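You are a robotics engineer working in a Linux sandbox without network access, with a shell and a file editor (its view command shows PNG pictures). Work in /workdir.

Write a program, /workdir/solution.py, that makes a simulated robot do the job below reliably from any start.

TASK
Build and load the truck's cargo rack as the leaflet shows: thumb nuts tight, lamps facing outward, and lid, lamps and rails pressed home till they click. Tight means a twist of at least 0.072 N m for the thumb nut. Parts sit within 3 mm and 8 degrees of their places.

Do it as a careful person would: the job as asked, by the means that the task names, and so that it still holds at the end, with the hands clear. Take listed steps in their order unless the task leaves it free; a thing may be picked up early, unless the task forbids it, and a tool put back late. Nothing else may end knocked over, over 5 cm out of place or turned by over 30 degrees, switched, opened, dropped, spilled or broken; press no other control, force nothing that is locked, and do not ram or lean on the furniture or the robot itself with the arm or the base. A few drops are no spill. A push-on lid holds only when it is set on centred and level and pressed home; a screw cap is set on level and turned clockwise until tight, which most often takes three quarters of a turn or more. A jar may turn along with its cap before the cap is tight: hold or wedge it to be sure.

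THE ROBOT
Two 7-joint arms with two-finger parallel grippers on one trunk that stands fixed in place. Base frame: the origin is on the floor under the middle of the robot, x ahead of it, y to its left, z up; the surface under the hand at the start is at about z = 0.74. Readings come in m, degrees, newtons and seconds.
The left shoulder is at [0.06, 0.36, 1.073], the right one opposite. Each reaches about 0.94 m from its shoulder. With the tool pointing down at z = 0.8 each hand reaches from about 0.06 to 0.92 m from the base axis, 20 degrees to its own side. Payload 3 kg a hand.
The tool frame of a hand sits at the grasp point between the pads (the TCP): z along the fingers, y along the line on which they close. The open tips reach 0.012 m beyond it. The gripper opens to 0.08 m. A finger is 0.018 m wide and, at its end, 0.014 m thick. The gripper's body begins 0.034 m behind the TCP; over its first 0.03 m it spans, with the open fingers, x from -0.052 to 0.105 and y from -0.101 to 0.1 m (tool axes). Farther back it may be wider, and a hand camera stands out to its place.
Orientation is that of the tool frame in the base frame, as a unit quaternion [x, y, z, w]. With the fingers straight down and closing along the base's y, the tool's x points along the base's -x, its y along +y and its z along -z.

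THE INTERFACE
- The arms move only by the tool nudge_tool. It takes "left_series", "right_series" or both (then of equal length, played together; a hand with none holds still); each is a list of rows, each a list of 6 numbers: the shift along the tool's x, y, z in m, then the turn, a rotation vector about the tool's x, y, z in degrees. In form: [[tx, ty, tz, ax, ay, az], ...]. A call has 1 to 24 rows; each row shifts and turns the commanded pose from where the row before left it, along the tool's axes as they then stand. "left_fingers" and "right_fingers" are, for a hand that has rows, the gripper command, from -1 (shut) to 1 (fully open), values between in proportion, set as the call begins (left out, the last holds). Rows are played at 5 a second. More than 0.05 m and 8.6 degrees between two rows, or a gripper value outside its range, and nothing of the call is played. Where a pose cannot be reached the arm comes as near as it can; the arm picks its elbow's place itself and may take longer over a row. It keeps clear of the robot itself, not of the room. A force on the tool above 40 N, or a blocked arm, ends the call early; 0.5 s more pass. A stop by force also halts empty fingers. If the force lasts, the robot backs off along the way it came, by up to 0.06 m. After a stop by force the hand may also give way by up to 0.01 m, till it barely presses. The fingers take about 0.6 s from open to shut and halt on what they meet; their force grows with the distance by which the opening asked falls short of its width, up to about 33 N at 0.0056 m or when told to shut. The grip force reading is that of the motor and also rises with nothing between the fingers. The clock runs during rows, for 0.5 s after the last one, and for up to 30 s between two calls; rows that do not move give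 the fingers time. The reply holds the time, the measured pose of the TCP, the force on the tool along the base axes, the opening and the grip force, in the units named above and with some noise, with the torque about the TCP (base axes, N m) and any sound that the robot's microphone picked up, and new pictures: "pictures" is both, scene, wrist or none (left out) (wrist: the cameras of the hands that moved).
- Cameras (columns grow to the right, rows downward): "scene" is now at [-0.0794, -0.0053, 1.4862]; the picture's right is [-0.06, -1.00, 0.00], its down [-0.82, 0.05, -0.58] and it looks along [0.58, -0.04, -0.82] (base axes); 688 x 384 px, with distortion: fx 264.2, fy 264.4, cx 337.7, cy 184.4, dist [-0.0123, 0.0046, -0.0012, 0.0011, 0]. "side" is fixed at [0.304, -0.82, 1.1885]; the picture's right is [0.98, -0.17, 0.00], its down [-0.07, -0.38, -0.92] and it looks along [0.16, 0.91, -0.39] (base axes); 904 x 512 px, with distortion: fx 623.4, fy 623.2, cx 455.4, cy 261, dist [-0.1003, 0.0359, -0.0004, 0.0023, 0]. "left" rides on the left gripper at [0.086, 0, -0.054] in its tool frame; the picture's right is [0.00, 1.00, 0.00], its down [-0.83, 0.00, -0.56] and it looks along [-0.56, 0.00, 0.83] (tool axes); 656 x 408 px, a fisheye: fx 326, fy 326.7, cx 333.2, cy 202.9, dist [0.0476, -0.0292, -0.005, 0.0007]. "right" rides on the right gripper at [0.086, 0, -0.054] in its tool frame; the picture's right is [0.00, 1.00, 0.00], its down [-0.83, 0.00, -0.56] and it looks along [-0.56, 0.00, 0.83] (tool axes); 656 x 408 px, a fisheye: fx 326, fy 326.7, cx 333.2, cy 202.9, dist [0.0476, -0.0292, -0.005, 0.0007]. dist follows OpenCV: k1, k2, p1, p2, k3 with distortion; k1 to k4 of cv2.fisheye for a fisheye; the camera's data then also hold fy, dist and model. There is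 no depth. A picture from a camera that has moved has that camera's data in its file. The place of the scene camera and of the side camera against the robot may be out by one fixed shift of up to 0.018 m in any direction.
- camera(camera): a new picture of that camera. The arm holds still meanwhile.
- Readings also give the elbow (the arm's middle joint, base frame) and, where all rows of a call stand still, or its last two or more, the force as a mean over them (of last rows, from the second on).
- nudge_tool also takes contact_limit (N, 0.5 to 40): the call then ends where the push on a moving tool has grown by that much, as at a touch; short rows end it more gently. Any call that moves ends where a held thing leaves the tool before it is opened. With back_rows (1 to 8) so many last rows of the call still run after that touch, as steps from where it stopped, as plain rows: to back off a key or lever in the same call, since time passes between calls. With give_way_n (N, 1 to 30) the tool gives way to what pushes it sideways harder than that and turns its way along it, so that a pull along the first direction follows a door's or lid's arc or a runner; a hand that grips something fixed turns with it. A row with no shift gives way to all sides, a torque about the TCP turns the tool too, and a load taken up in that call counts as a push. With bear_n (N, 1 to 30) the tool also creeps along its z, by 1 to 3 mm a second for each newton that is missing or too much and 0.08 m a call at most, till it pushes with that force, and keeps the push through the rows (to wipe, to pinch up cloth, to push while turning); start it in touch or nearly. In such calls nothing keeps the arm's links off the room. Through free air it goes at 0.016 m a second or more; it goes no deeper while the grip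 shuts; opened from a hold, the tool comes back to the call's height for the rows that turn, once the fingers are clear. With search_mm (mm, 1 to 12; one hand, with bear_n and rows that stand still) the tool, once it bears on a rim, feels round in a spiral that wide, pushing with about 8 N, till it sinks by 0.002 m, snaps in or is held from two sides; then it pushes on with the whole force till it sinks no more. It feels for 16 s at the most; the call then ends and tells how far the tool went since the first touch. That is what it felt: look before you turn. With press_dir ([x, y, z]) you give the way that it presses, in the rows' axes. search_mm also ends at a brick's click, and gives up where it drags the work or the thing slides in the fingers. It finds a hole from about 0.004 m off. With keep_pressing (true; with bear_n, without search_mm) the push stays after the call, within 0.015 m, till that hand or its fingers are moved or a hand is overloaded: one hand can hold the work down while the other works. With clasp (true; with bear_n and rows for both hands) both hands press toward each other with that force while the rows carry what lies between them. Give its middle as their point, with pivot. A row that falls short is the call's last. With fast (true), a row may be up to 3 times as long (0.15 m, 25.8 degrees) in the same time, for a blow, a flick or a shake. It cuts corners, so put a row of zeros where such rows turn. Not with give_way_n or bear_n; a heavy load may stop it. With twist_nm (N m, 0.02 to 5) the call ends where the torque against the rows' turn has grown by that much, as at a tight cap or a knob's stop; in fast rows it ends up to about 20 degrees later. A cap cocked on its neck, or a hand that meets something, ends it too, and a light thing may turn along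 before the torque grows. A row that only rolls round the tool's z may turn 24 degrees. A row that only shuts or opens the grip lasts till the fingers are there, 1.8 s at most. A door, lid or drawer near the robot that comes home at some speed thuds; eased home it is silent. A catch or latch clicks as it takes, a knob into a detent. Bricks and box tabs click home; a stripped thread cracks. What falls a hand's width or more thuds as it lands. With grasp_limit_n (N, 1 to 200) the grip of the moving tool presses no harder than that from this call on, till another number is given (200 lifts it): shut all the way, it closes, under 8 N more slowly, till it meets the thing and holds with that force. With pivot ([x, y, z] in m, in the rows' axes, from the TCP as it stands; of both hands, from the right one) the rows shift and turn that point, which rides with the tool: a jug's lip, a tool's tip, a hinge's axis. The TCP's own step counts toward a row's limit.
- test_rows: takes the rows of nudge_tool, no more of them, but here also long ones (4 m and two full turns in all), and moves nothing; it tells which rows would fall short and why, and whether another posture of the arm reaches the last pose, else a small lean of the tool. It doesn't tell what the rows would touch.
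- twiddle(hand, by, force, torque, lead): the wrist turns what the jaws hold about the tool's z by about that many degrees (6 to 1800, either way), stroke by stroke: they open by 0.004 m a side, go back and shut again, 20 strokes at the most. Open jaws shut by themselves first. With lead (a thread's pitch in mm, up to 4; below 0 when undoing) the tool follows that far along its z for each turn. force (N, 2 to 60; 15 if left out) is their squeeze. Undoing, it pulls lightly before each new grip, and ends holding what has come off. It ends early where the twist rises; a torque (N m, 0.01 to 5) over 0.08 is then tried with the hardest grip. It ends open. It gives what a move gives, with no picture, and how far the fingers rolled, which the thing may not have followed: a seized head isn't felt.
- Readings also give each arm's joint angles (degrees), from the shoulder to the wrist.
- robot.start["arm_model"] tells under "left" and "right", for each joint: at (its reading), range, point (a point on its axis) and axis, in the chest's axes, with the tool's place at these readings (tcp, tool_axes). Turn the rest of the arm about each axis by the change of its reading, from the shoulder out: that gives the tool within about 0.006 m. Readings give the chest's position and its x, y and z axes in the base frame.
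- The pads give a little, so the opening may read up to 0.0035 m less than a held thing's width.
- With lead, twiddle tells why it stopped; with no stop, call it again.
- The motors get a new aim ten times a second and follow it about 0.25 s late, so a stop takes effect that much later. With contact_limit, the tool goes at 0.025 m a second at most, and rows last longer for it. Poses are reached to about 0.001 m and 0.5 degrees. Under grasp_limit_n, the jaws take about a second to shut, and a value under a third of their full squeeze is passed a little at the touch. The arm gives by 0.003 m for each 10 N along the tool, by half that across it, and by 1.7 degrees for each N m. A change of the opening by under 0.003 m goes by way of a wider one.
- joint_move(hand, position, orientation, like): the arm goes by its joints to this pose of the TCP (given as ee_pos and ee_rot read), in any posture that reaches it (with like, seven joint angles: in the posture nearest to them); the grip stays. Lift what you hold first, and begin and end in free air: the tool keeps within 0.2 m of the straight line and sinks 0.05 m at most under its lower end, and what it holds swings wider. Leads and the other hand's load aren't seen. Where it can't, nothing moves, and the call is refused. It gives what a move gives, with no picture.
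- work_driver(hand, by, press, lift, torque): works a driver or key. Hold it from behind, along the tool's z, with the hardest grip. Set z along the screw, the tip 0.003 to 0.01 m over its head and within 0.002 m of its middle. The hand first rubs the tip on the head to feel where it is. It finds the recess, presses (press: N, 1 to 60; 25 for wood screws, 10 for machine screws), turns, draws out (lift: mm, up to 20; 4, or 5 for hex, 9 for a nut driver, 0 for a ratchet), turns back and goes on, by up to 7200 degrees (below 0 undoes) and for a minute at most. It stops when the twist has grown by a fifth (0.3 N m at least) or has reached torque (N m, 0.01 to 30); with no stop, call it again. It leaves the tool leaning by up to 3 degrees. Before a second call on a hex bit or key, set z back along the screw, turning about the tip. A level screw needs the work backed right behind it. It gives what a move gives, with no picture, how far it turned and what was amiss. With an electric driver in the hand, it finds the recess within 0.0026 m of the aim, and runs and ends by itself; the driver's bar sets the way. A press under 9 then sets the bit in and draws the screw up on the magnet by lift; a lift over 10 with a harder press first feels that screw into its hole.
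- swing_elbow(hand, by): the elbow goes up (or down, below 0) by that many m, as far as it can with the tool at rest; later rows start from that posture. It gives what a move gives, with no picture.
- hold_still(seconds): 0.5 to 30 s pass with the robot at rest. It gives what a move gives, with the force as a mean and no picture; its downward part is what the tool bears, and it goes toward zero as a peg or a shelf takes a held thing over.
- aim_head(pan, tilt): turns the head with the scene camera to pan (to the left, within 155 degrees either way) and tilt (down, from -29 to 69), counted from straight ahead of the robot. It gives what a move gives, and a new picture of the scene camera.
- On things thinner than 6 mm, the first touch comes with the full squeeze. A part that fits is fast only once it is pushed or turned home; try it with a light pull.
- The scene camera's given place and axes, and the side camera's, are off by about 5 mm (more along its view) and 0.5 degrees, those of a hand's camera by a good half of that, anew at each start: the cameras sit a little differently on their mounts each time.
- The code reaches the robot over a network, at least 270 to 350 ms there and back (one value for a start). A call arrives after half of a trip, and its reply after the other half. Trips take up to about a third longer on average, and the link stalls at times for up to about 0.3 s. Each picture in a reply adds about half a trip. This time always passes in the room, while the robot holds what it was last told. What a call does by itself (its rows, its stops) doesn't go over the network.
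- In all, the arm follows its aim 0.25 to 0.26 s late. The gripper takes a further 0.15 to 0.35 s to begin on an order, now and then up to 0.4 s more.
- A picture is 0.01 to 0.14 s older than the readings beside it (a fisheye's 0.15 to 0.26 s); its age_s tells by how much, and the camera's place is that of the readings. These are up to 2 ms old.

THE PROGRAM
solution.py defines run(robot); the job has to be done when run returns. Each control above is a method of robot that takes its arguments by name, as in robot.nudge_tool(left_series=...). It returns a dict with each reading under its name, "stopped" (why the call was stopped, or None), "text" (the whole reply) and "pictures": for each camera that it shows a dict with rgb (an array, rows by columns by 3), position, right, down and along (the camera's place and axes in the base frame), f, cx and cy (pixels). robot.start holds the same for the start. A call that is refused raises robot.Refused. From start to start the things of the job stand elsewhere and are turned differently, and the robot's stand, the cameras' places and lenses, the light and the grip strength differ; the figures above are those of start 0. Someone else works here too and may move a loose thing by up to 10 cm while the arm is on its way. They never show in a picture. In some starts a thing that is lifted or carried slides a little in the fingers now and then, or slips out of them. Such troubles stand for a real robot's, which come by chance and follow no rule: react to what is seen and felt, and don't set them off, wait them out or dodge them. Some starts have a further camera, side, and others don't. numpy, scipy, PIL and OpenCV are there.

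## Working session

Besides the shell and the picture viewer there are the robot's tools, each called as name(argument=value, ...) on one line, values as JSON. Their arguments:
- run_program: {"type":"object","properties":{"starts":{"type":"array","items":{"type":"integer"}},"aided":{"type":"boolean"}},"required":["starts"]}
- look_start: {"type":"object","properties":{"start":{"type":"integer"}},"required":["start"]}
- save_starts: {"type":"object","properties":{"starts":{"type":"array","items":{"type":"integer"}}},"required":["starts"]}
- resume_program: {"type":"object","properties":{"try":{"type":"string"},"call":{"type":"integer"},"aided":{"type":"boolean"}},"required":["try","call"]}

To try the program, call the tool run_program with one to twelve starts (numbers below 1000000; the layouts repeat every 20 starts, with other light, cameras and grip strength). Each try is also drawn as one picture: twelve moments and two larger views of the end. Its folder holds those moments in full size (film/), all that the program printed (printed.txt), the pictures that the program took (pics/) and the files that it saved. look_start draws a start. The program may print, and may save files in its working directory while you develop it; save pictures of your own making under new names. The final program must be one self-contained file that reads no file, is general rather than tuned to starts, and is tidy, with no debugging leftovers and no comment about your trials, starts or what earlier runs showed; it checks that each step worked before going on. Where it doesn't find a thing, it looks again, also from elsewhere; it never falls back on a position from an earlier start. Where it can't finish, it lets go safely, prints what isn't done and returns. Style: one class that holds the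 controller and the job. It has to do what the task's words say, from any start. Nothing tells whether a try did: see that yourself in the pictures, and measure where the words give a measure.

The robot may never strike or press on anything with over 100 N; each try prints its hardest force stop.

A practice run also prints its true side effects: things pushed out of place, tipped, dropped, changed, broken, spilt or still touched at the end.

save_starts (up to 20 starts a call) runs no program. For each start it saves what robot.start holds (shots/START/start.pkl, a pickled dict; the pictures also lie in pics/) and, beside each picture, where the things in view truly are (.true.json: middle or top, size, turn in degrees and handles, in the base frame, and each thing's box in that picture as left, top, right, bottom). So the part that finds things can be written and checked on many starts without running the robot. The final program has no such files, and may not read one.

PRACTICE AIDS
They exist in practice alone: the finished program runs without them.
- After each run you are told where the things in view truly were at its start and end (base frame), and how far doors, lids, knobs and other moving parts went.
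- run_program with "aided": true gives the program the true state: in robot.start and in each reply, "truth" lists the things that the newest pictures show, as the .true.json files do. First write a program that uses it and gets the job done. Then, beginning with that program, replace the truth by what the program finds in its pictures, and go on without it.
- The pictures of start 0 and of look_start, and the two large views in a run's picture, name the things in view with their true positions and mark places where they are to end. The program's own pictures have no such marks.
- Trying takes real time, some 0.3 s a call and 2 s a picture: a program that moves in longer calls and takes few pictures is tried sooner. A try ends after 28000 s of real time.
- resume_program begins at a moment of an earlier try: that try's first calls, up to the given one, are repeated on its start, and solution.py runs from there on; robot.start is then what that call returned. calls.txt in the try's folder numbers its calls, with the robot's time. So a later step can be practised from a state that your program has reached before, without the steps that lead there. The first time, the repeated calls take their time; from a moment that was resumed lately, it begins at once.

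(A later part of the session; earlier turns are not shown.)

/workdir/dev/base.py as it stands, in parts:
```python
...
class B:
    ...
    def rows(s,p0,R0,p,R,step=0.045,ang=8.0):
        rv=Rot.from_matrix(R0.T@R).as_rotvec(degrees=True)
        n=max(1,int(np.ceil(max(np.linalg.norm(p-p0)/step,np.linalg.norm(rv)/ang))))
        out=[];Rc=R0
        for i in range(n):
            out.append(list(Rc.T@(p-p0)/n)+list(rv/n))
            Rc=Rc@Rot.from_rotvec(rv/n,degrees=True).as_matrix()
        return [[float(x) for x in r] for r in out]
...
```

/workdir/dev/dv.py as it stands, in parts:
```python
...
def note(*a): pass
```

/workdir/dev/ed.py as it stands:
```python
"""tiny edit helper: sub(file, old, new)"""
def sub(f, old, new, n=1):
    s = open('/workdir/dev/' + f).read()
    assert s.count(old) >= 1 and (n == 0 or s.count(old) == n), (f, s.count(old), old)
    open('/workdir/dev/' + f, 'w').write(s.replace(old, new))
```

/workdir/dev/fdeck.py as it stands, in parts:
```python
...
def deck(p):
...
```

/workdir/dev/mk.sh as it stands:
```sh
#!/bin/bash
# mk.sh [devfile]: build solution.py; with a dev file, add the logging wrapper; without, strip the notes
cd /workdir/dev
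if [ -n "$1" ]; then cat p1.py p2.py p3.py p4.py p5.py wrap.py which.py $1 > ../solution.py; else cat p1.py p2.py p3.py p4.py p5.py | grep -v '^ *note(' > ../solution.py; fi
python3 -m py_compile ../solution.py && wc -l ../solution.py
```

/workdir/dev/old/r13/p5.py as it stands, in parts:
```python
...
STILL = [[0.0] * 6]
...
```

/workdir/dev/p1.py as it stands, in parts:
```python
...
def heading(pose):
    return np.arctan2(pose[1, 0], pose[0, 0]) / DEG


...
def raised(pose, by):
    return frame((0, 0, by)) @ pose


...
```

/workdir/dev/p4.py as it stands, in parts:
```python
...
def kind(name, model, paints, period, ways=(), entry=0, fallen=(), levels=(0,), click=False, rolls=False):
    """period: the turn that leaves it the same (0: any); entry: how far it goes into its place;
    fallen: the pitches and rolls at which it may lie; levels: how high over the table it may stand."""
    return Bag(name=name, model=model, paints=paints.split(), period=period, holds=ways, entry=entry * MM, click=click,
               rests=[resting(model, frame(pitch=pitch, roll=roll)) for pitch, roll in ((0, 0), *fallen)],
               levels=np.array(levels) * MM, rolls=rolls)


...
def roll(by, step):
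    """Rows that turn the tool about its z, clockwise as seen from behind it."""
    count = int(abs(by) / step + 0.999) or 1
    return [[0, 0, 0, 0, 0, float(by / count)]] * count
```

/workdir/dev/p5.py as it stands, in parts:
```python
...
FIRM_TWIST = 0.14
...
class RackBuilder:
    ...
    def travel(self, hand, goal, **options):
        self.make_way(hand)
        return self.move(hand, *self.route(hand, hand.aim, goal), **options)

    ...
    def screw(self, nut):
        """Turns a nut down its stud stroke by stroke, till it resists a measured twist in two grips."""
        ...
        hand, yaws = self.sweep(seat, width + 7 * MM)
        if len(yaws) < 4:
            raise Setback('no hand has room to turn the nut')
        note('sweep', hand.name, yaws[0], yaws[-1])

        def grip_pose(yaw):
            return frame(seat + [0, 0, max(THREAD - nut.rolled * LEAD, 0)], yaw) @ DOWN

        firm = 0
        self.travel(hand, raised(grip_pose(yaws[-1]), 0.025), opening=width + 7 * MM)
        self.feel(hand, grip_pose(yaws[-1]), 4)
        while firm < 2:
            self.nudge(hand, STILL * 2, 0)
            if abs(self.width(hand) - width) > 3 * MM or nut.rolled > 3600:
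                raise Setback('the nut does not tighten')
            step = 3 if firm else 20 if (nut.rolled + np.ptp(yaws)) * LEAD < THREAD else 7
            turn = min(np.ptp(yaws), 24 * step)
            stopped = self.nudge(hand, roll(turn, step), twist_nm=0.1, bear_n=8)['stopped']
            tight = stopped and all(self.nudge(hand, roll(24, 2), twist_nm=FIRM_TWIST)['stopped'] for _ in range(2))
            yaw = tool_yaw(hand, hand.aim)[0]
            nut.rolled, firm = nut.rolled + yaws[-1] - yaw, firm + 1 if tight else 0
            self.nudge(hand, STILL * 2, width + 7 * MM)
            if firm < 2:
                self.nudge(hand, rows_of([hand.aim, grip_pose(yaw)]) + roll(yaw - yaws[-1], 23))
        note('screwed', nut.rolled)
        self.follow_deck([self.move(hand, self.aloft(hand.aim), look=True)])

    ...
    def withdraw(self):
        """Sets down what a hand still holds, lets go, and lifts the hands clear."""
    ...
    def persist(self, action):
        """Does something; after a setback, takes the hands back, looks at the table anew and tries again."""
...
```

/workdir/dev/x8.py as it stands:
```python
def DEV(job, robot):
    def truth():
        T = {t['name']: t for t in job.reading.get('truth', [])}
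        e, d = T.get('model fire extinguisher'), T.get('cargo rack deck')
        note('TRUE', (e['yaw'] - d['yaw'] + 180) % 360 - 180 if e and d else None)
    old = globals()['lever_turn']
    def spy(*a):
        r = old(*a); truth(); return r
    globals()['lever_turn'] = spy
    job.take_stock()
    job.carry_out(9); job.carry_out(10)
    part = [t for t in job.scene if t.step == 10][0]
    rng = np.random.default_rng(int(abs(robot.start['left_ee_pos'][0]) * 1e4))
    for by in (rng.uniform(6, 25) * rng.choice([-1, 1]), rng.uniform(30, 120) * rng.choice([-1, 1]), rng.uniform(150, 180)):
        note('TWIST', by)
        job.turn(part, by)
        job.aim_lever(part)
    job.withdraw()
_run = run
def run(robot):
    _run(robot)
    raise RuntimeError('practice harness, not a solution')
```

```bash
cd /workdir; cat dev/x8.py | tail -8; cat dev/x0.py; cat dev/which.py | cut -c1-200; sed -n '/## sweep/,/## screwed/p' runs/032_start126/trace.txt | tail -17 | cut -c1-250; echo;  sed -n '/## sweep/,/## screwed/p' runs/032_start121/trace.txt | sed -n 30,52p | cut -c1-250
```

```text
        note('TWIST', by)
        job.turn(part, by)
        job.aim_lever(part)
    job.withdraw()
_run = run
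def run(robot):
    _run(robot)
    raise RuntimeError('practice harness, not a solution')
def DEV(job, robot):
    job.build()
def WHICH(robot):
    T = {0: (0.6218, 0.6374), 1: (0.6686, 0.4539), 2: (0.5021, 0.4587), 3: (0.5247, 0.4838), 4: (0.5999, 0.5411), 5: (0.4812, 0.652), 6: (0.6142, 0.5371), 7: (0.5973, 0.6482), 8: (0.5936, 0.5829), 9: 
    return min(T, key=lambda s: abs(T[s][0] - robot.start["left_ee_pos"][0]) + abs(T[s][1] - robot.start["right_ee_pos"][0]))
136 t432/1465 nudge right=13 -> [566.2,-65.6,789.0] F[-0.3,-1.0,0.2] M[0.01,-0.01,-0.02] w29.1 q3,7=[37,-150]
137 t434/1468 nudge right=2 fingers=-1.0 -> [566.4,-65.9,789.0] F[0.27,-0.57,0.17] M[0.0,-0.01,-0.02] w21.3 q3,7=[37,-150]
138 t439/1487 nudge right=24 twist_n=0.1 bear_n=8 -> [569.3,-64.1,788.5] F[3.9,1.1,8.0] M[-0.03,-0.01,0.01] w21.3 q3,7=[7,-4]
139 t442/1493 nudge right=2 fingers=-0.28 -> [569.2,-64.2,788.4] F[0.15,-0.08,0.01] M[0.02,-0.01,-0.01] w29.4 q3,7=[7,-4]
140 t444/1496 nudge right=9 -> [566.2,-65.9,787.0] F[0.7,-0.2,-0.2] M[0.02,0.0,0.0] w29.4 q3,7=[38,-150]
141 t446/1500 nudge right=2 fingers=-1.0 -> [566.2,-66.2,787.0] F[0.0,-0.05,-0.05] M[0.01,0.0,0.04] w20.9 q3,7=[38,-150]
142 t452/1523 nudge right=24 twist_n=0.1 bear_n=8 -> [568.1,-64.6,785.8] F[0.5,0.1,0.4] M[-0.07,0.06,0.02] w20.9 q3,7=[9,-12] | stopped in row 23 (right hand): the torque grew by the amount asked; the commanded pose is now the measured one
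143 t453/1529 nudge right=12 twist_n=0.14 -> [568.2,-64.7,785.8] F[0.7,-0.8,-0.1] M[0.02,0.03,-0.06] w20.9 q3,7=[8,-8] | stopped in row 3 (right hand): the torque grew by the amount asked; the commanded pose is now the measured one
144 t455/1533 nudge right=12 twist_n=0.14 -> [568.2,-64.7,785.8] F[-0.2,1.2,-0.1] M[0.04,-0.01,-0.05] w20.9 q3,7=[8,-6] | stopped in row 3 (right hand): the torque grew by the amount asked; the commanded pose is now the measured one
145 t456/1537 nudge right=2 fingers=-0.28 -> [568.2,-64.7,785.8] F[-0.11,-0.13,0.2] M[0.01,0.03,-0.05] w28.9 q3,7=[8,-6]
146 t459/1541 nudge right=9 -> [569.2,-66.1,789.3] F[0.1,0.4,-0.6] M[0.04,-0.02,-0.05] w28.9 q3,7=[38,-150]
147 t461/1544 nudge right=2 fingers=-1.0 -> [569.1,-65.7,789.3] F[-0.16,-0.01,0.15] M[-0.06,0.04,-0.02] w21.6 q3,7=[38,-150]
148 t462/1548 nudge right=24 twist_n=0.1 bear_n=8 -> [569.4,-65.7,789.1] F[0.6,-0.9,0.6] M[0.04,0.02,-0.09] w21.1 q3,7=[38,-148] | stopped in row 2 (right hand): the torque grew by the amount asked; the commanded pose is now the measured one
149 t466/1561 nudge right=12 twist_n=0.14 -> [569.5,-65.8,789.1] F[-0.6,-1.1,0.8] M[0.01,0.0,-0.13] w20.9 q3,7=[35,-133] | stopped in row 10 (right hand): the torque grew by the amount asked; the commanded pose is now the measured one
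150 t467/1566 nudge right=12 twist_n=0.14 -> [569.5,-65.8,789.1] F[-0.3,0.6,0.1] M[0.06,-0.02,-0.03] w20.9 q3,7=[35,-132] | stopped in row 2 (right hand): the torque grew by the amount asked; the commanded pose is now the measured one
151 t469/1569 nudge right=2 fingers=-0.28 -> [569.5,-65.9,789.1] F[0.01,0.41,0.06] M[-0.04,-0.03,0.01] w29.0 q3,7=[35,-132]
      ## screwed 2199

72 t237/979 nudge right=2 fingers=-0.28 -> [488.1,40.9,789.0] F[0.25,-0.09,0.19] M[0.04,0.03,0.01] w29.2 q3,7=[-6,83]
73 t241/984 nudge right=13 -> [485.8,41.5,788.2] F[0.4,0.9,0.3] M[-0.02,-0.03,0.02] w29.2 q3,7=[42,-147]
74 t242/987 nudge right=2 fingers=-1.0 -> [486.1,41.2,788.3] F[-0.08,0.31,0.26] M[0.0,-0.05,0.02] w21.5 q3,7=[42,-147]
75 t248/1009 nudge right=24 twist_n=0.1 bear_n=8 -> [487.2,43.0,787.3] F[-1.0,2.5,6.4] M[0.0,-0.13,-0.01] w21.1 q3,7=[13,1]
76 t250/1014 nudge right=2 fingers=-0.28 -> [487.2,42.9,787.2] F[-0.18,0.2,0.22] M[0.01,0.03,-0.01] w29.2 q3,7=[13,1]
77 t253/1018 nudge right=9 -> [486.2,39.3,787.9] F[-0.6,-0.3,-0.3] M[-0.05,-0.02,0.02] w29.2 q3,7=[42,-147]
78 t254/1023 nudge right=2 fingers=-1.0 -> [486.3,39.2,787.9] F[0.04,0.59,0.1] M[0.03,0.02,0.04] w21.1 q3,7=[42,-146]
79 t260/1051 nudge right=24 twist_n=0.1 bear_n=8 -> [488.8,40.1,786.7] F[3.8,4.5,7.6] M[-0.05,-0.07,-0.01] w21.1 q3,7=[13,1]
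80 t262/1057 nudge right=2 fingers=-0.28 -> [488.6,39.9,786.6] F[-0.03,0.25,0.25] M[0.02,0.02,0.01] w29.0 q3,7=[13,1]
81 t265/1062 nudge right=9 -> [484.3,39.5,788.5] F[0.7,-0.3,-0.5] M[0.0,-0.03,0.02] w29.0 q3,7=[42,-147]
82 t267/1066 nudge right=2 fingers=-1.0 -> [484.7,39.2,788.4] F[0.47,-0.54,0.3] M[-0.04,-0.02,-0.02] w21.3 q3,7=[42,-146]
83 t271/1082 nudge right=24 twist_n=0.1 bear_n=8 -> [485.5,41.4,788.1] F[-0.9,0.1,1.0] M[-0.01,0.03,-0.05] w21.2 q3,7=[24,-51] | stopped in row 16 (right hand): the torque grew by the amount asked; the commanded pose is now the measured one
84 t274/1089 nudge right=12 twist_n=0.14 -> [485.7,41.4,788.1] F[0.1,0.7,0.7] M[-0.01,0.0,-0.05] w21.2 q3,7=[23,-45] | stopped in row 4 (right hand): the torque grew by the amount asked; the commanded pose is now the measured one
85 t275/1093 nudge right=12 twist_n=0.14 -> [485.4,41.4,788.1] F[-0.4,-0.2,0.0] M[0.04,-0.02,-0.03] w21.2 q3,7=[23,-44] | stopped in row 3 (right hand): the torque grew by the amount asked; the commanded pose is now the measured one
86 t276/1097 nudge right=2 fingers=-0.28 -> [485.3,41.4,788.1] F[-0.38,-0.03,-0.22] M[-0.04,-0.02,-0.01] w29.0 q3,7=[23,-44]
87 t279/1102 nudge right=7 -> [488.5,40.9,789.4] F[0.0,-0.9,-0.6] M[0.03,0.01,0.0] w29.0 q3,7=[42,-147]
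88 t280/1105 nudge right=2 fingers=-1.0 -> [488.6,40.9,789.4] F[-0.04,0.54,-0.03] M[-0.02,0.0,0.07] w21.3 q3,7=[42,-146]
89 t283/1112 nudge right=24 twist_n=0.1 bear_n=8 -> [489.5,40.8,788.1] F[-0.5,-1.8,2.7] M[0.08,0.06,-0.02] w20.7 q3,7=[40,-135] | stopped in row 6 (right hand): the torque grew by the amount asked; the commanded pose is now the measured one
90 t284/1116 nudge right=12 twist_n=0.14 -> [489.5,40.7,788.1] F[0.4,0.7,-0.2] M[0.02,-0.02,-0.03] w20.7 q3,7=[40,-134] | stopped in row 2 (right hand): the torque grew by the amount asked; the commanded pose is now the measured one
91 t285/1121 nudge right=12 twist_n=0.14 -> [489.5,40.7,788.1] F[-0.8,0.3,1.0] M[-0.05,-0.03,-0.07] w20.7 q3,7=[40,-133] | stopped in row 3 (right hand): the torque grew by the amount asked; the commanded pose is now the measured one
92 t287/1124 nudge right=2 fingers=-0.28 -> [489.5,40.7,788.0] F[-0.02,0.02,-0.05] M[0.0,-0.03,0.0] w28.6 q3,7=[40,-133]
      ## screwed 2315
      ## sweep left -219.8 44.17
```

```bash
cd /workdir/dev; python3 - <<'E'
from ed import sub
sub('p5.py',"""            tight = stopped and all(self.nudge(hand, roll(24, 2), twist_nm=FIRM_TWIST)['stopped'] for _ in range(2))
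""","""            tight = stopped and resists() and resists()
""")
sub('p5.py',"""        firm = 0
        self.travel(hand, raised(grip_pose""","""        def resists():
            \"\"\"The push keeps the deck from turning along.\"\"\"
            return self.nudge(hand, STILL * 4 + roll(24, 2), twist_nm=FIRM_TWIST, bear_n=8)['stopped']

        firm = 0
        self.travel(hand, raised(grip_pose""")
E
cat > x10.py <<'E'
def DEV(job, robot):
    """practice harness: ladders and nuts, then tight nuts are tried again with and without the push"""
    job.persist(job.take_stock)
    for _ in range(4): job.persist(job.advance)
    nudge = job.nudge
    def old(hand, rows, opening=None, **o):
        if o.get('twist_nm') == FIRM_TWIST: o.pop('bear_n'); rows = rows[4:]
        return nudge(hand, rows, opening, **o)
    for name, fn in (('new', nudge), ('old', old), ('new', nudge), ('old', old)):
        for nut in [t for t in job.scene if t.kind.name == 'thumb nut']:
            job.nudge = fn; a, r = heading(job.deck.pose), nut.rolled
            try: job.screw(nut)
            except Setback as s: print(s); job.withdraw()
            note('AGAIN', name, heading(job.deck.pose) - a, nut.rolled - r)
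    job.withdraw()
_run = run
def run(robot):
    _run(robot)
    raise RuntimeError('practice harness, not a solution')
E
./mk.sh x10.py
```

```text
1975 ../solution.py
```

run_program(starts=[138,126,54,46], aided=true)

```text
start 138: the program crashed; ended at 754 s after 310 calls; force stops 0; side effects: none; picture: runs/037_start138/film.png
truly, at the start (base frame, m): cargo rack deck middle [0.537, -0.045, 0.762], turned -90.0 degrees; sand ladder middle [0.497, 0.165, 0.752], turned -86.0 degrees; sand ladder middle [0.559, 0.17, 0.752], turned -86.0 degrees; red jerry can middle [0.426, 0.152, 0.764], turned 162.0 degrees; green jerry can middle [0.706, 0.166, 0.764], turned -143.0 degrees; blue jerry can middle [0.433, 0.305, 0.764], turned -163.0 degrees; model cool box middle [0.496, -0.299, 0.755], turned -169.0 degrees; model gas bottle middle [0.415, -0.303, 0.763], turned 77.0 degrees; model fire extinguisher middle [0.394, -0.068, 0.763], turned -82.0 degrees; model tool chest middle [0.694, -0.35, 0.751], turned -85.0 degrees; thumb nut middle [0.388, 0.038, 0.748], turned -100.0 degrees; thumb nut middle [0.686, 0.106, 0.748], turned -32.0 degrees; cool box lid middle [0.457, -0.23, 0.747], turned 37.0 degrees; model spot lamp middle [0.71, -0.201, 0.757], turned 94.0 degrees; model spot lamp middle [0.391, -0.248, 0.757], turned -138.0 degrees; model spot lamp middle [0.532, -0.228, 0.757], turned -51.0 degrees
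truly, at the end (base frame, m): cargo rack deck middle [0.536, -0.049, 0.762], turned -84.0 degrees; sand ladder middle [0.568, -0.032, 0.764], turned -85.0 degrees; sand ladder middle [0.568, -0.032, 0.769], turned -85.0 degrees; red jerry can middle [0.426, 0.152, 0.764], turned 162.0 degrees; green jerry can middle [0.706, 0.166, 0.764], turned -143.0 degrees; blue jerry can middle [0.433, 0.305, 0.764], turned -163.0 degrees; model cool box middle [0.496, -0.299, 0.755], turned -169.0 degrees; model gas bottle middle [0.415, -0.303, 0.763], turned 77.0 degrees; model fire extinguisher middle [0.394, -0.068, 0.763], turned -82.0 degrees; model tool chest middle [0.694, -0.35, 0.751], turned -85.0 degrees; thumb nut middle [0.564, 0.004, 0.78], turned -131.0 degrees; thumb nut middle [0.571, -0.068, 0.78], turned -65.0 degrees; cool box lid middle [0.457, -0.23, 0.747], turned 37.0 degrees; model spot lamp middle [0.71, -0.201, 0.757], turned 94.0 degrees; model spot lamp middle [0.391, -0.248, 0.757], turned -138.0 degrees; model spot lamp middle [0.532, -0.228, 0.757], turned -51.0 degrees
Traceback (most recent call last):
  File "solution.py", line 1975, in run
    raise RuntimeError('practice harness, not a solution')
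RuntimeError: practice harness, not a solution

start 126: the program crashed; ended at 796 s after 286 calls; force stops 0; side effects: none; picture: runs/037_start126/film.png
truly, at the start (base frame, m): cargo rack deck middle [0.537, -0.045, 0.762], turned -90.0 degrees; sand ladder middle [0.377, 0.166, 0.752], turned -93.0 degrees; sand ladder middle [0.439, 0.163, 0.752], turned -93.0 degrees; red jerry can middle [0.649, 0.197, 0.764], turned 115.0 degrees; green jerry can middle [0.597, 0.189, 0.764], turned 80.0 degrees; blue jerry can middle [0.724, 0.153, 0.764], turned 71.0 degrees; model cool box middle [0.386, -0.026, 0.755], turned 80.0 degrees; model gas bottle middle [0.495, -0.267, 0.763], turned -83.0 degrees; model fire extinguisher middle [0.406, -0.212, 0.763], turned 22.0 degrees; model tool chest middle [0.559, -0.215, 0.751], turned -60.0 degrees; thumb nut middle [0.569, 0.123, 0.748], turned 28.0 degrees; thumb nut middle [0.423, 0.072, 0.748], turned -162.0 degrees; cool box lid middle [0.468, -0.202, 0.747], turned 179.0 degrees; model spot lamp middle [0.402, -0.33, 0.757], turned 31.0 degrees; model spot lamp middle [0.593, -0.263, 0.757], turned 31.0 degrees; model spot lamp middle [0.429, -0.156, 0.757], turned 94.0 degrees
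truly, at the end (base frame, m): cargo rack deck middle [0.529, -0.05, 0.762], turned -81.0 degrees; sand ladder middle [0.559, -0.031, 0.764], turned -80.0 degrees; sand ladder middle [0.559, -0.031, 0.769], turned -80.0 degrees; red jerry can middle [0.649, 0.197, 0.764], turned 115.0 degrees; green jerry can middle [0.597, 0.189, 0.764], turned 80.0 degrees; blue jerry can middle [0.724, 0.153, 0.764], turned 71.0 degrees; model cool box middle [0.386, -0.026, 0.755], turned 80.0 degrees; model gas bottle middle [0.495, -0.267, 0.763], turned -83.0 degrees; model fire extinguisher middle [0.406, -0.212, 0.763], turned 22.0 degrees; model tool chest middle [0.559, -0.215, 0.751], turned -60.0 degrees; thumb nut middle [0.554, 0.005, 0.78], turned -1.0 degrees; thumb nut middle [0.565, -0.066, 0.78], turned 154.0 degrees; cool box lid middle [0.468, -0.202, 0.747], turned 179.0 degrees; model spot lamp middle [0.402, -0.33, 0.757], turned 31.0 degrees; model spot lamp middle [0.593, -0.263, 0.757], turned 31.0 degrees; model spot lamp middle [0.429, -0.156, 0.757], turned 94.0 degrees
Setback: stopped in row 7 (left hand): the held thing left the tool; the commanded pose is now the measured one.
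Traceback (most recent call last):
  File "solution.py", line 1975, in run
    raise RuntimeError('practice harness, not a solution')
RuntimeError: practice harness, not a solution

start 54: the program crashed; ended at 711 s after 265 calls; force stops 0; side effects: none; picture: runs/037_start54/film.png
truly, at the start (base frame, m): cargo rack deck middle [0.447, -0.026, 0.762], turned -89.0 degrees; sand ladder middle [0.308, 0.211, 0.752], turned -97.0 degrees; sand ladder middle [0.369, 0.203, 0.752], turned -97.0 degrees; red jerry can middle [0.588, 0.223, 0.764], turned -145.0 degrees; green jerry can middle [0.621, 0.145, 0.764], turned -77.0 degrees; blue jerry can middle [0.464, 0.227, 0.764], turned -17.0 degrees; model cool box middle [0.31, 0.075, 0.755], turned 135.0 degrees; model gas bottle middle [0.597, -0.355, 0.763], turned -116.0 degrees; model fire extinguisher middle [0.479, -0.352, 0.763], turned -64.0 degrees; model tool chest middle [0.324, -0.099, 0.751], turned 88.0 degrees; thumb nut middle [0.625, 0.082, 0.748], turned -92.0 degrees; thumb nut middle [0.254, 0.252, 0.748], turned -63.0 degrees; cool box lid middle [0.346, -0.266, 0.747], turned 72.0 degrees; model spot lamp middle [0.292, -0.163, 0.757], turned 132.0 degrees; model spot lamp middle [0.306, -0.364, 0.757], turned -18.0 degrees; model spot lamp middle [0.281, -0.254, 0.757], turned -125.0 degrees
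truly, at the end (base frame, m): cargo rack deck middle [0.446, -0.037, 0.762], turned -65.0 degrees; sand ladder middle [0.469, -0.01, 0.769], turned -65.0 degrees; sand ladder middle [0.469, -0.01, 0.764], turned -65.0 degrees; red jerry can middle [0.588, 0.223, 0.764], turned -145.0 degrees; green jerry can middle [0.621, 0.145, 0.764], turned -77.0 degrees; blue jerry can middle [0.464, 0.227, 0.764], turned -17.0 degrees; model cool box middle [0.31, 0.075, 0.755], turned 135.0 degrees; model gas bottle middle [0.597, -0.355, 0.763], turned -116.0 degrees; model fire extinguisher middle [0.479, -0.352, 0.763], turned -64.0 degrees; model tool chest middle [0.324, -0.099, 0.751], turned 88.0 degrees; thumb nut middle [0.454, 0.023, 0.78], turned -92.0 degrees; thumb nut middle [0.485, -0.042, 0.78], turned -102.0 degrees; cool box lid middle [0.346, -0.266, 0.747], turned 72.0 degrees; model spot lamp middle [0.292, -0.163, 0.757], turned 132.0 degrees; model spot lamp middle [0.306, -0.364, 0.757], turned -18.0 degrees; model spot lamp middle [0.281, -0.254, 0.757], turned -125.0 degrees
Traceback (most recent call last):
  File "solution.py", line 1975, in run
    raise RuntimeError('practice harness, not a solution')
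RuntimeError: practice harness, not a solution

start 46: the program crashed; ended at 690 s after 267 calls; force stops 0; side effects: none; picture: runs/037_start46/film.png
truly, at the start (base frame, m): cargo rack deck middle [0.537, -0.045, 0.762], turned -90.0 degrees; sand ladder middle [0.377, 0.166, 0.752], turned -93.0 degrees; sand ladder middle [0.439, 0.163, 0.752], turned -93.0 degrees; red jerry can middle [0.649, 0.198, 0.764], turned 115.0 degrees; green jerry can middle [0.597, 0.189, 0.764], turned 80.0 degrees; blue jerry can middle [0.724, 0.153, 0.764], turned 71.0 degrees; model cool box middle [0.386, -0.026, 0.755], turned 80.0 degrees; model gas bottle middle [0.495, -0.266, 0.763], turned -83.0 degrees; model fire extinguisher middle [0.406, -0.212, 0.763], turned 22.0 degrees; model tool chest middle [0.559, -0.214, 0.751], turned -60.0 degrees; thumb nut middle [0.569, 0.124, 0.748], turned 28.0 degrees; thumb nut middle [0.423, 0.073, 0.748], turned -162.0 degrees; cool box lid middle [0.468, -0.202, 0.747], turned 179.0 degrees; model spot lamp middle [0.402, -0.33, 0.757], turned 31.0 degrees; model spot lamp middle [0.593, -0.263, 0.757], turned 31.0 degrees; model spot lamp middle [0.429, -0.156, 0.757], turned 94.0 degrees
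truly, at the end (base frame, m): cargo rack deck middle [0.532, -0.05, 0.762], turned -78.0 degrees; sand ladder middle [0.561, -0.03, 0.764], turned -78.0 degrees; sand ladder middle [0.561, -0.03, 0.769], turned -78.0 degrees; red jerry can middle [0.649, 0.198, 0.764], turned 115.0 degrees; green jerry can middle [0.597, 0.189, 0.764], turned 80.0 degrees; blue jerry can middle [0.724, 0.153, 0.764], turned 71.0 degrees; model cool box middle [0.386, -0.026, 0.755], turned 80.0 degrees; model gas bottle middle [0.495, -0.266, 0.763], turned -83.0 degrees; model fire extinguisher middle [0.406, -0.212, 0.763], turned 22.0 degrees; model tool chest middle [0.559, -0.214, 0.751], turned -60.0 degrees; thumb nut middle [0.554, 0.006, 0.78], turned 17.0 degrees; thumb nut middle [0.569, -0.065, 0.78], turned 125.0 degrees; cool box lid middle [0.468, -0.202, 0.747], turned 179.0 degrees; model spot lamp middle [0.402, -0.33, 0.757], turned 31.0 degrees; model spot lamp middle [0.593, -0.263, 0.757], turned 31.0 degrees; model spot lamp middle [0.429, -0.156, 0.757], turned 94.0 degrees
Traceback (most recent call last):
  File "solution.py", line 1975, in run
    raise RuntimeError('practice harness, not a solution')
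RuntimeError: practice harness, not a solution
```

```bash
cd /workdir; cp dev/old/r23/solution.py solution.py; md5sum solution.py runs/036_start132/solution.py; for s in 138 126 54 46; do echo "== $s"; grep -h -A3 "## screwed" runs/037_start$s/trace.txt | grep "screwed\|## deck\|AGAIN" | cut -c7-90 | head -5;  grep -h "AGAIN" runs/037_start$s/trace.txt | cut -c10- | tr '\n' ';'; echo; done
```

```text
bf6c15c5cae83de601b978f73236d216  solution.py
bf6c15c5cae83de601b978f73236d216  runs/036_start132/solution.py
== 138
## screwed 2182
## deck 0.6618 [0.991 0.122 -0.104 -0.01 -0.00 0.571]
## screwed 2188
## deck 0.5661 [0.01 0.589 -0.176 -0.00 -0.00 0.09]
## screwed 2225
AGAIN new 0.2134 43.27;AGAIN new 1.589 33.39;AGAIN old 1.137 50.36;AGAIN old 0.2076 32.15;AGAIN new 0.1542 156.5;AGAIN new 0.7437 79;AGAIN old 0.01298 4.244;AGAIN old 0.6931 35.74;
== 126
## screwed 2191
## deck 0.7009 [0.03 0.635 -0.04 0.00 -0.01 0.31]
## screwed 2195
## deck 0.6354 [0.565 -0.48 0.03 0.00 -0.00 0.488]
## screwed 2229
AGAIN new 2.629 34.78;AGAIN new 1.023 38.51;AGAIN old 1.242 28.64;AGAIN old -0.1455 23.88;AGAIN new 1.666 26.38;AGAIN new 0.6123 23.52;AGAIN old 1.192 15.94;AGAIN old 0.2961 3.986;
== 54
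## screwed 2181
## deck 0.6759 [0.493 0.546 -0.187 -0.00 -0.01 0.464]
## screwed 2181
## deck 0.6758 [-0.898 1.12 0.03 -0.00 0.02 1.5]
## screwed 2193
AGAIN new 0.9714 11.34;AGAIN new 3.796 16.96;AGAIN old 0.9325 7.008;AGAIN old 1.363 14.14;AGAIN new 4.169 20.92;AGAIN new 4.502 14.13;AGAIN old 1.858 6.03;AGAIN old 4.457 4.79;
== 46
## screwed 2180
## deck 0.7028 [0.266 0.317 -0.149 -0.00 -0.01 0.462]
## screwed 2189
## deck 0.632 [0.83 -0.728 0.139 -0.01 0.00 0.673]
## screwed 2215
AGAIN new 1.587 25.42;AGAIN new 1.189 16.74;AGAIN old 1.069 16.46;AGAIN old 0.702 21;AGAIN new 1.583 16.52;AGAIN new 2.002 13.33;AGAIN old 1.457 18.74;AGAIN old 1.212 6.172;
```

```bash
cd /workdir/runs; n=$(grep -n "## screwed" 037_start54/trace.txt | sed -n 3p | cut -d: -f1); sed -n "$((n-16)),$((n+20))p" 037_start54/trace.txt | cut -c1-215
```

```text
      ## sweep right -44.2 219.8
      ## elbow 0.116
150 t450/799 swing hand=right by=0.3 -> [480.4,-46.2,864.6] F[-0.1,1.0,-0.6] M[0.0,-0.01,-0.01] w28.9 q3,7=[37,-160] | right hand out of reach, approached as far as the arm can: row 1
151 t452/801 nudge right=7 fingers=-0.28 -> [477.6,27.4,815.4] F[0.4,0.0,-0.5] M[-0.01,-0.02,0.01] w28.9 q3,7=[33,-156]
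152 t455/802 nudge right=11 contact=4 -> [477.8,27.2,790.0] F[-0.2,-0.4,-0.7] M[0.02,-0.03,0.0] w28.9 q3,7=[30,-154]
153 t457/804 nudge right=2 fingers=-1.0 -> [478.0,26.9,790.1] F[0.07,0.02,0.28] M[0.05,-0.03,0.0] w20.6 q3,7=[30,-154]
154 t458/806 nudge right=24 twist_n=0.1 bear_n=8 -> [478.2,27.1,790.0] F[0.2,-1.0,0.3] M[0.07,0.01,-0.01] w20.5 q3,7=[30,-151] | stopped in row 2 (right hand): the torque grew by the amount asked; the commanded pose
155 t460/811 nudge right=16 twist_n=0.14 bear_n=8 -> [478.2,27.1,789.9] F[-1.3,0.0,0.5] M[-0.15,-0.01,-0.04] w20.5 q3,7=[30,-150] | stopped in row 6 (right hand): the torque grew by the amount asked; the commanded p
156 t462/816 nudge right=16 twist_n=0.14 bear_n=8 -> [478.1,27.1,789.9] F[-0.8,-1.1,1.1] M[0.11,0.02,-0.11] w20.5 q3,7=[30,-149] | stopped in row 6 (right hand): the torque grew by the amount asked; the commanded po
157 t464/818 nudge right=2 fingers=-0.28 -> [478.1,27.0,789.9] F[0.03,0.17,0.34] M[0.01,-0.01,-0.04] w28.6 q3,7=[30,-149]
158 t465/819 nudge right=2 -> [478.2,27.1,790.1] F[-0.1,0.4,-0.2] M[0.02,-0.03,-0.01] w28.6 q3,7=[31,-153]
159 t467/821 nudge right=2 fingers=-1.0 -> [478.1,27.1,790.1] F[-0.42,-0.01,0.2] M[-0.1,-0.04,0.04] w20.6 q3,7=[31,-154]
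160 t468/823 nudge right=24 twist_n=0.1 bear_n=8 -> [478.9,27.9,790.1] F[-0.4,-0.7,0.7] M[0.21,0.13,-0.11] w20.5 q3,7=[30,-150] | stopped in row 3 (right hand): the torque grew by the amount asked; the commanded pos
161 t470/827 nudge right=16 twist_n=0.14 bear_n=8 -> [479.0,27.9,790.0] F[-0.5,-0.9,2.8] M[0.17,0.08,-0.12] w20.5 q3,7=[30,-148] | stopped in row 7 (right hand): the torque grew by the amount asked; the commanded po
162 t472/831 nudge right=16 twist_n=0.14 bear_n=8 -> [479.0,27.8,790.0] F[-0.8,-0.1,-0.3] M[-0.13,-0.03,-0.06] w20.5 q3,7=[30,-148] | stopped in row 6 (right hand): the torque grew by the amount asked; the commanded
163 t474/832 nudge right=2 fingers=-0.28 -> [479.0,27.8,790.0] F[-0.24,0.06,-0.13] M[-0.01,-0.01,0.0] w28.6 q3,7=[30,-148]
      ## screwed 2193
164 t476/835 nudge right=6 picture=wrist -> [478.9,27.4,864.7] F[-0.37,-0.23,0.02] M[-0.01,0.03,-0.01] w28.6 q3,7=[37,-153]
      ## deck 0.6672 [0.328 -0.149 -0.03 -0.00 0.01 0.971]
      ## AGAIN new 0.9714 11.34
      ## sweep right -50.23 213.8
165 t479/838 nudge right=7 fingers=-0.28 -> [483.2,-44.8,815.2] F[0.8,0.0,0.7] M[0.03,-0.02,0.0] w28.6 q3,7=[33,-155]
166 t482/840 nudge right=11 contact=4 -> [481.8,-44.2,789.0] F[-0.6,-0.5,-0.3] M[0.0,0.0,-0.01] w28.6 q3,7=[30,-153]
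167 t483/843 nudge right=2 fingers=-1.0 -> [482.0,-44.3,789.1] F[0.31,-0.54,0.2] M[0.05,-0.01,0.05] w21.2 q3,7=[30,-153]
168 t484/845 nudge right=24 twist_n=0.1 bear_n=8 -> [481.8,-44.2,789.1] F[0.7,0.1,-0.3] M[0.09,-0.01,0.05] w21.2 q3,7=[30,-153] | stopped in row 2 (right hand): the torque grew by the amount asked; the commanded pos
169 t488/852 nudge right=16 twist_n=0.14 bear_n=8 -> [483.2,-44.0,788.6] F[-0.8,-1.2,0.5] M[0.09,-0.07,-0.06] w20.8 q3,7=[27,-139] | stopped in row 13 (right hand): the torque grew by the amount asked; the commanded
170 t490/855 nudge right=16 twist_n=0.14 bear_n=8 -> [483.2,-44.1,788.5] F[-0.3,0.3,1.1] M[-0.14,-0.07,-0.02] w20.8 q3,7=[27,-139] | stopped in row 6 (right hand): the torque grew by the amount asked; the commanded 
171 t492/857 nudge right=2 fingers=-0.28 -> [483.2,-44.0,788.5] F[-0.02,-0.01,0.13] M[-0.01,-0.01,0.0] w28.6 q3,7=[27,-139]
172 t493/858 nudge right=2 -> [482.4,-44.1,790.4] F[0.0,0.7,0.5] M[0.0,-0.02,-0.02] w28.6 q3,7=[31,-153]
173 t495/860 nudge right=2 fingers=-1.0 -> [482.5,-44.3,790.3] F[0.39,-0.56,0.32] M[-0.11,-0.06,-0.05] w21.1 q3,7=[31,-153]
174 t496/862 nudge right=24 twist_n=0.1 bear_n=8 -> [482.4,-44.3,790.3] F[-0.6,-0.4,0.6] M[0.04,-0.08,-0.08] w21.1 q3,7=[31,-152] | stopped in row 2 (right hand): the torque grew by the amount asked; the commanded p
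175 t498/865 nudge right=16 twist_n=0.14 bear_n=8 -> [482.5,-44.1,790.3] F[1.5,0.7,1.1] M[-0.11,-0.01,-0.04] w21.1 q3,7=[30,-152] | stopped in row 6 (right hand): the torque grew by the amount asked; the commanded p
176 t500/867 nudge right=16 twist_n=0.14 bear_n=8 -> [482.8,-44.0,790.2] F[-0.5,-0.2,0.6] M[0.02,-0.12,-0.09] w21.1 q3,7=[30,-151] | stopped in row 6 (right hand): the torque grew by the amount asked; the commanded 
177 t502/869 nudge right=2 fingers=-0.28 -> [482.7,-44.0,790.2] F[-0.19,0.03,0.2] M[0.01,0.0,0.04] w28.6 q3,7=[30,-151]
      ## screwed 2197
178 t504/872 nudge right=6 picture=wrist -> [481.5,-44.3,864.6] F[-0.29,-0.11,0.04] M[0.01,-0.03,0.01] w28.6 q3,7=[40,-158]
      ## deck 0.6735 [1.59 -2.39 0.129 -0.01 0.08 3.8]
```

```bash
cd /workdir && md5sum solution.py dev/old/r23/solution.py && wc -l solution.py && python3 -m py_compile solution.py && echo compiled && grep -nE "open\(|pickle|truth|np\.load|imread|imwrite|savez|\.save\(" solution.py; cp dev/old/r23/p5.py dev/p5.py; ls
```

```text
bf6c15c5cae83de601b978f73236d216  solution.py
bf6c15c5cae83de601b978f73236d216  dev/old/r23/solution.py
1890 solution.py
compiled
__pycache__
dev
pics
runs
shots
solution.py
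start0
v
```

```bash
cd /workdir; grep -nE "^class |^def " solution.py; grep -n "#" solution.py | head -80
```

```text
22:def frame(at=(0, 0, 0), yaw=0.0, pitch=0.0, roll=0.0):
29:def apply(pose, points):
33:def twist(six):
39:def untwist(pose):
43:def unit(v):
47:def heading(pose):
51:def tilt(pose):
55:def raised(pose, by):
59:def spread(shift, turn):
77:def rect(w, d, z, r=0.0):
84:def disc(d, z, n=16):
90:def loft(paint, rings, at=(0, 0, 0), lining=None, **turn):
109:def block(paint, w, d, z0, z1, at=(0, 0, 0), r=0.0):
113:def casket(paint, w, d, z0, z1, r, bevel):
118:def lathe(paint, profile, at=(0, 0, 0), **turn):
122:def plate(paint, profile, thick, at=(0, 0, 0), **turn):
127:def pocket(paint, size, height, wall, at):
134:def placed(solid, pose):
139:def join(*solids):
149:def skin(model):
216:def hand_models(width):
230:def features(colour):
236:def unlike(seen, expected):
244:def table_colour(rgb, hand):
257:def view_of(reply, hand):
271:def eye_pose(view):
275:def seen_pose(view, thing):
280:def pixels(view, points):
287:def in_picture(view, uv, rim=4):
292:def sample(image, uv):
297:def cast(model, eye, rays):
314:def trace(view, things, rays, behind=None):
339:def outline(model, eye, step):
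351:def find_edges(image, uv, normal, change, reach):
363:def match(view, thing, scene, reach):
396:def fit(pairs, free, scene, reaches):
425:def cells_of(points):
430:def among(things):
437:def new_thing(kind, pose):
443:def middle_of(thing):
447:def best_first(things):
451:def best_views(views, thing, count):
461:def patch(view, thing, scene, room=1.0):
479:def merit(patches, thing):
491:def over_table(view, cells, steep=0.6):
501:def evidence(views, scene, paints, cells):
515:def peaks(field, length, width):
535:def settle(thing, starts, views, scene, limits, reach):
555:def lever_turn(part, view, scene):
565:def discover(kind, tries, views, scene, ground, rest, limits):
582:def sunk(model, pose, ground):
588:def credible(parts, ground):
595:def fillings(model, volume, corner):
611:def tumbled(kind, point, views, scene, ground):
644:def table_top(views, table):
660:def leaflets(white, wood, table):
682:def holds(width, at, yaws=(0,), cost=0.0, rock=0):
689:def resting(model, pose):
696:def kind(name, model, paints, period, ways=(), entry=0, fallen=(), levels=(0,), click=False, rolls=False):
743:def over_deck(deck, points):
747:def turned(part, axis, onto):
753:def bed(part, table):
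768:def is_at(part, goal):
784:def surface(thing):
801:def hand_boxes(width, opening):
810:def clearance(tool, boxes, points):
817:def lowest(tool, boxes):
821:def crowding(gap):
826:def grips(part, table, leans):
844:def pinches(part, table):
873:def touches(part):
889:def hands_apart(relative, first, second):
897:def bearing(tool):
905:def meeting(giver, relative):
919:def wrist(tool):
923:def easy_yaw(hand, point):
928:def tool_yaw(hand, tool):
935:def stretch(hand, tool):
948:def between(hand, start, goal, marks):
959:def rows_of(poses):
963:def eased(hand, start, goal, count=2):
971:def roll(by, step):
988:class Setback(Exception):
992:class RackBuilder:
1889:def run(robot):
20:# ---------------------------------------------------------------- poses
64:# ---------------------------------------------------------------- solid models
66:# Colours as multiples of the table's colour, for a face that looks up.
228:# ---------------------------------------------------------------- pictures
418:# ---------------------------------------------------------------- finding things
420:LONG = 0.04     # the radius from which a thing shows its heading by its outline, but fits loosely along itself
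675:# ---------------------------------------------------------------- the parts and their places
729:# The leaflet's steps: what goes where on the deck (x, y, height over the table).
776:# ---------------------------------------------------------------- room for the hand
778:CLASH = 60                  # the effort of a pose in which the hand touches something
779:TABLE_GAP = 0.8 * MM        # how near the fingertips go to the table
780:MEETING = np.array([0.41, 0, 0.97])     # where one hand passes a part to the other
781:OVERHEAD = DOWN @ frame((-0.071, 0, -0.085), pitch=10)      # a tool whose camera is straight over the origin
942:# ---------------------------------------------------------------- rows
977:# ---------------------------------------------------------------- the job
979:TRAVEL = 0.125          # height of the TCP over the table on the way
980:GIVE = 0.37 * MM        # how far the arm yields to each newton
981:THREAD = 4.3 * MM       # how far a nut goes down its stud
982:LEAD = 0.8 * MM / 360   # for each degree
984:FOLDED, STRETCHED = 0.232, 0.712    # how near to its shoulder a wrist can be, and how far
1015:    # ------------------------------------------------------------ moving
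1164:    # ------------------------------------------------------------ planning
1328:    # ------------------------------------------------------------ looking
1565:    # ------------------------------------------------------------ handling
1832:    # ------------------------------------------------------------ the leaflet
```

```bash
cd /workdir && for d in runs/036_*; do echo "== $d"; cat $d/printed.txt | tail -6; done; rm -rf __pycache__; md5sum solution.py
```

```text
== runs/036_start101
Setback: the thumb nut has moved.
Setback: stopped in row 15 (left hand): the held thing left the tool; the commanded pose is now the measured one.
The rack is built and loaded.
== runs/036_start102
The rack is built and loaded.
== runs/036_start103
The rack is built and loaded.
== runs/036_start104
Setback: the thumb nut has moved.
The rack is built and loaded.
== runs/036_start132
The rack is built and loaded.
== runs/036_start133
Setback: stopped in row 13 (left hand): the held thing left the tool; the commanded pose is now the measured one.
The rack is built and loaded.
== runs/036_start134
The rack is built and loaded.
== runs/036_start135
The rack is built and loaded.
== runs/036_start136
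Setback: stopped in row 13 (left hand): the held thing left the tool; the commanded pose is now the measured one.
The rack is built and loaded.
== runs/036_start137
The rack is built and loaded.
== runs/036_start138
Setback: the fingers did not get the thumb nut.
The rack is built and loaded.
== runs/036_start139
The rack is built and loaded.
bf6c15c5cae83de601b978f73236d216  solution.py
```

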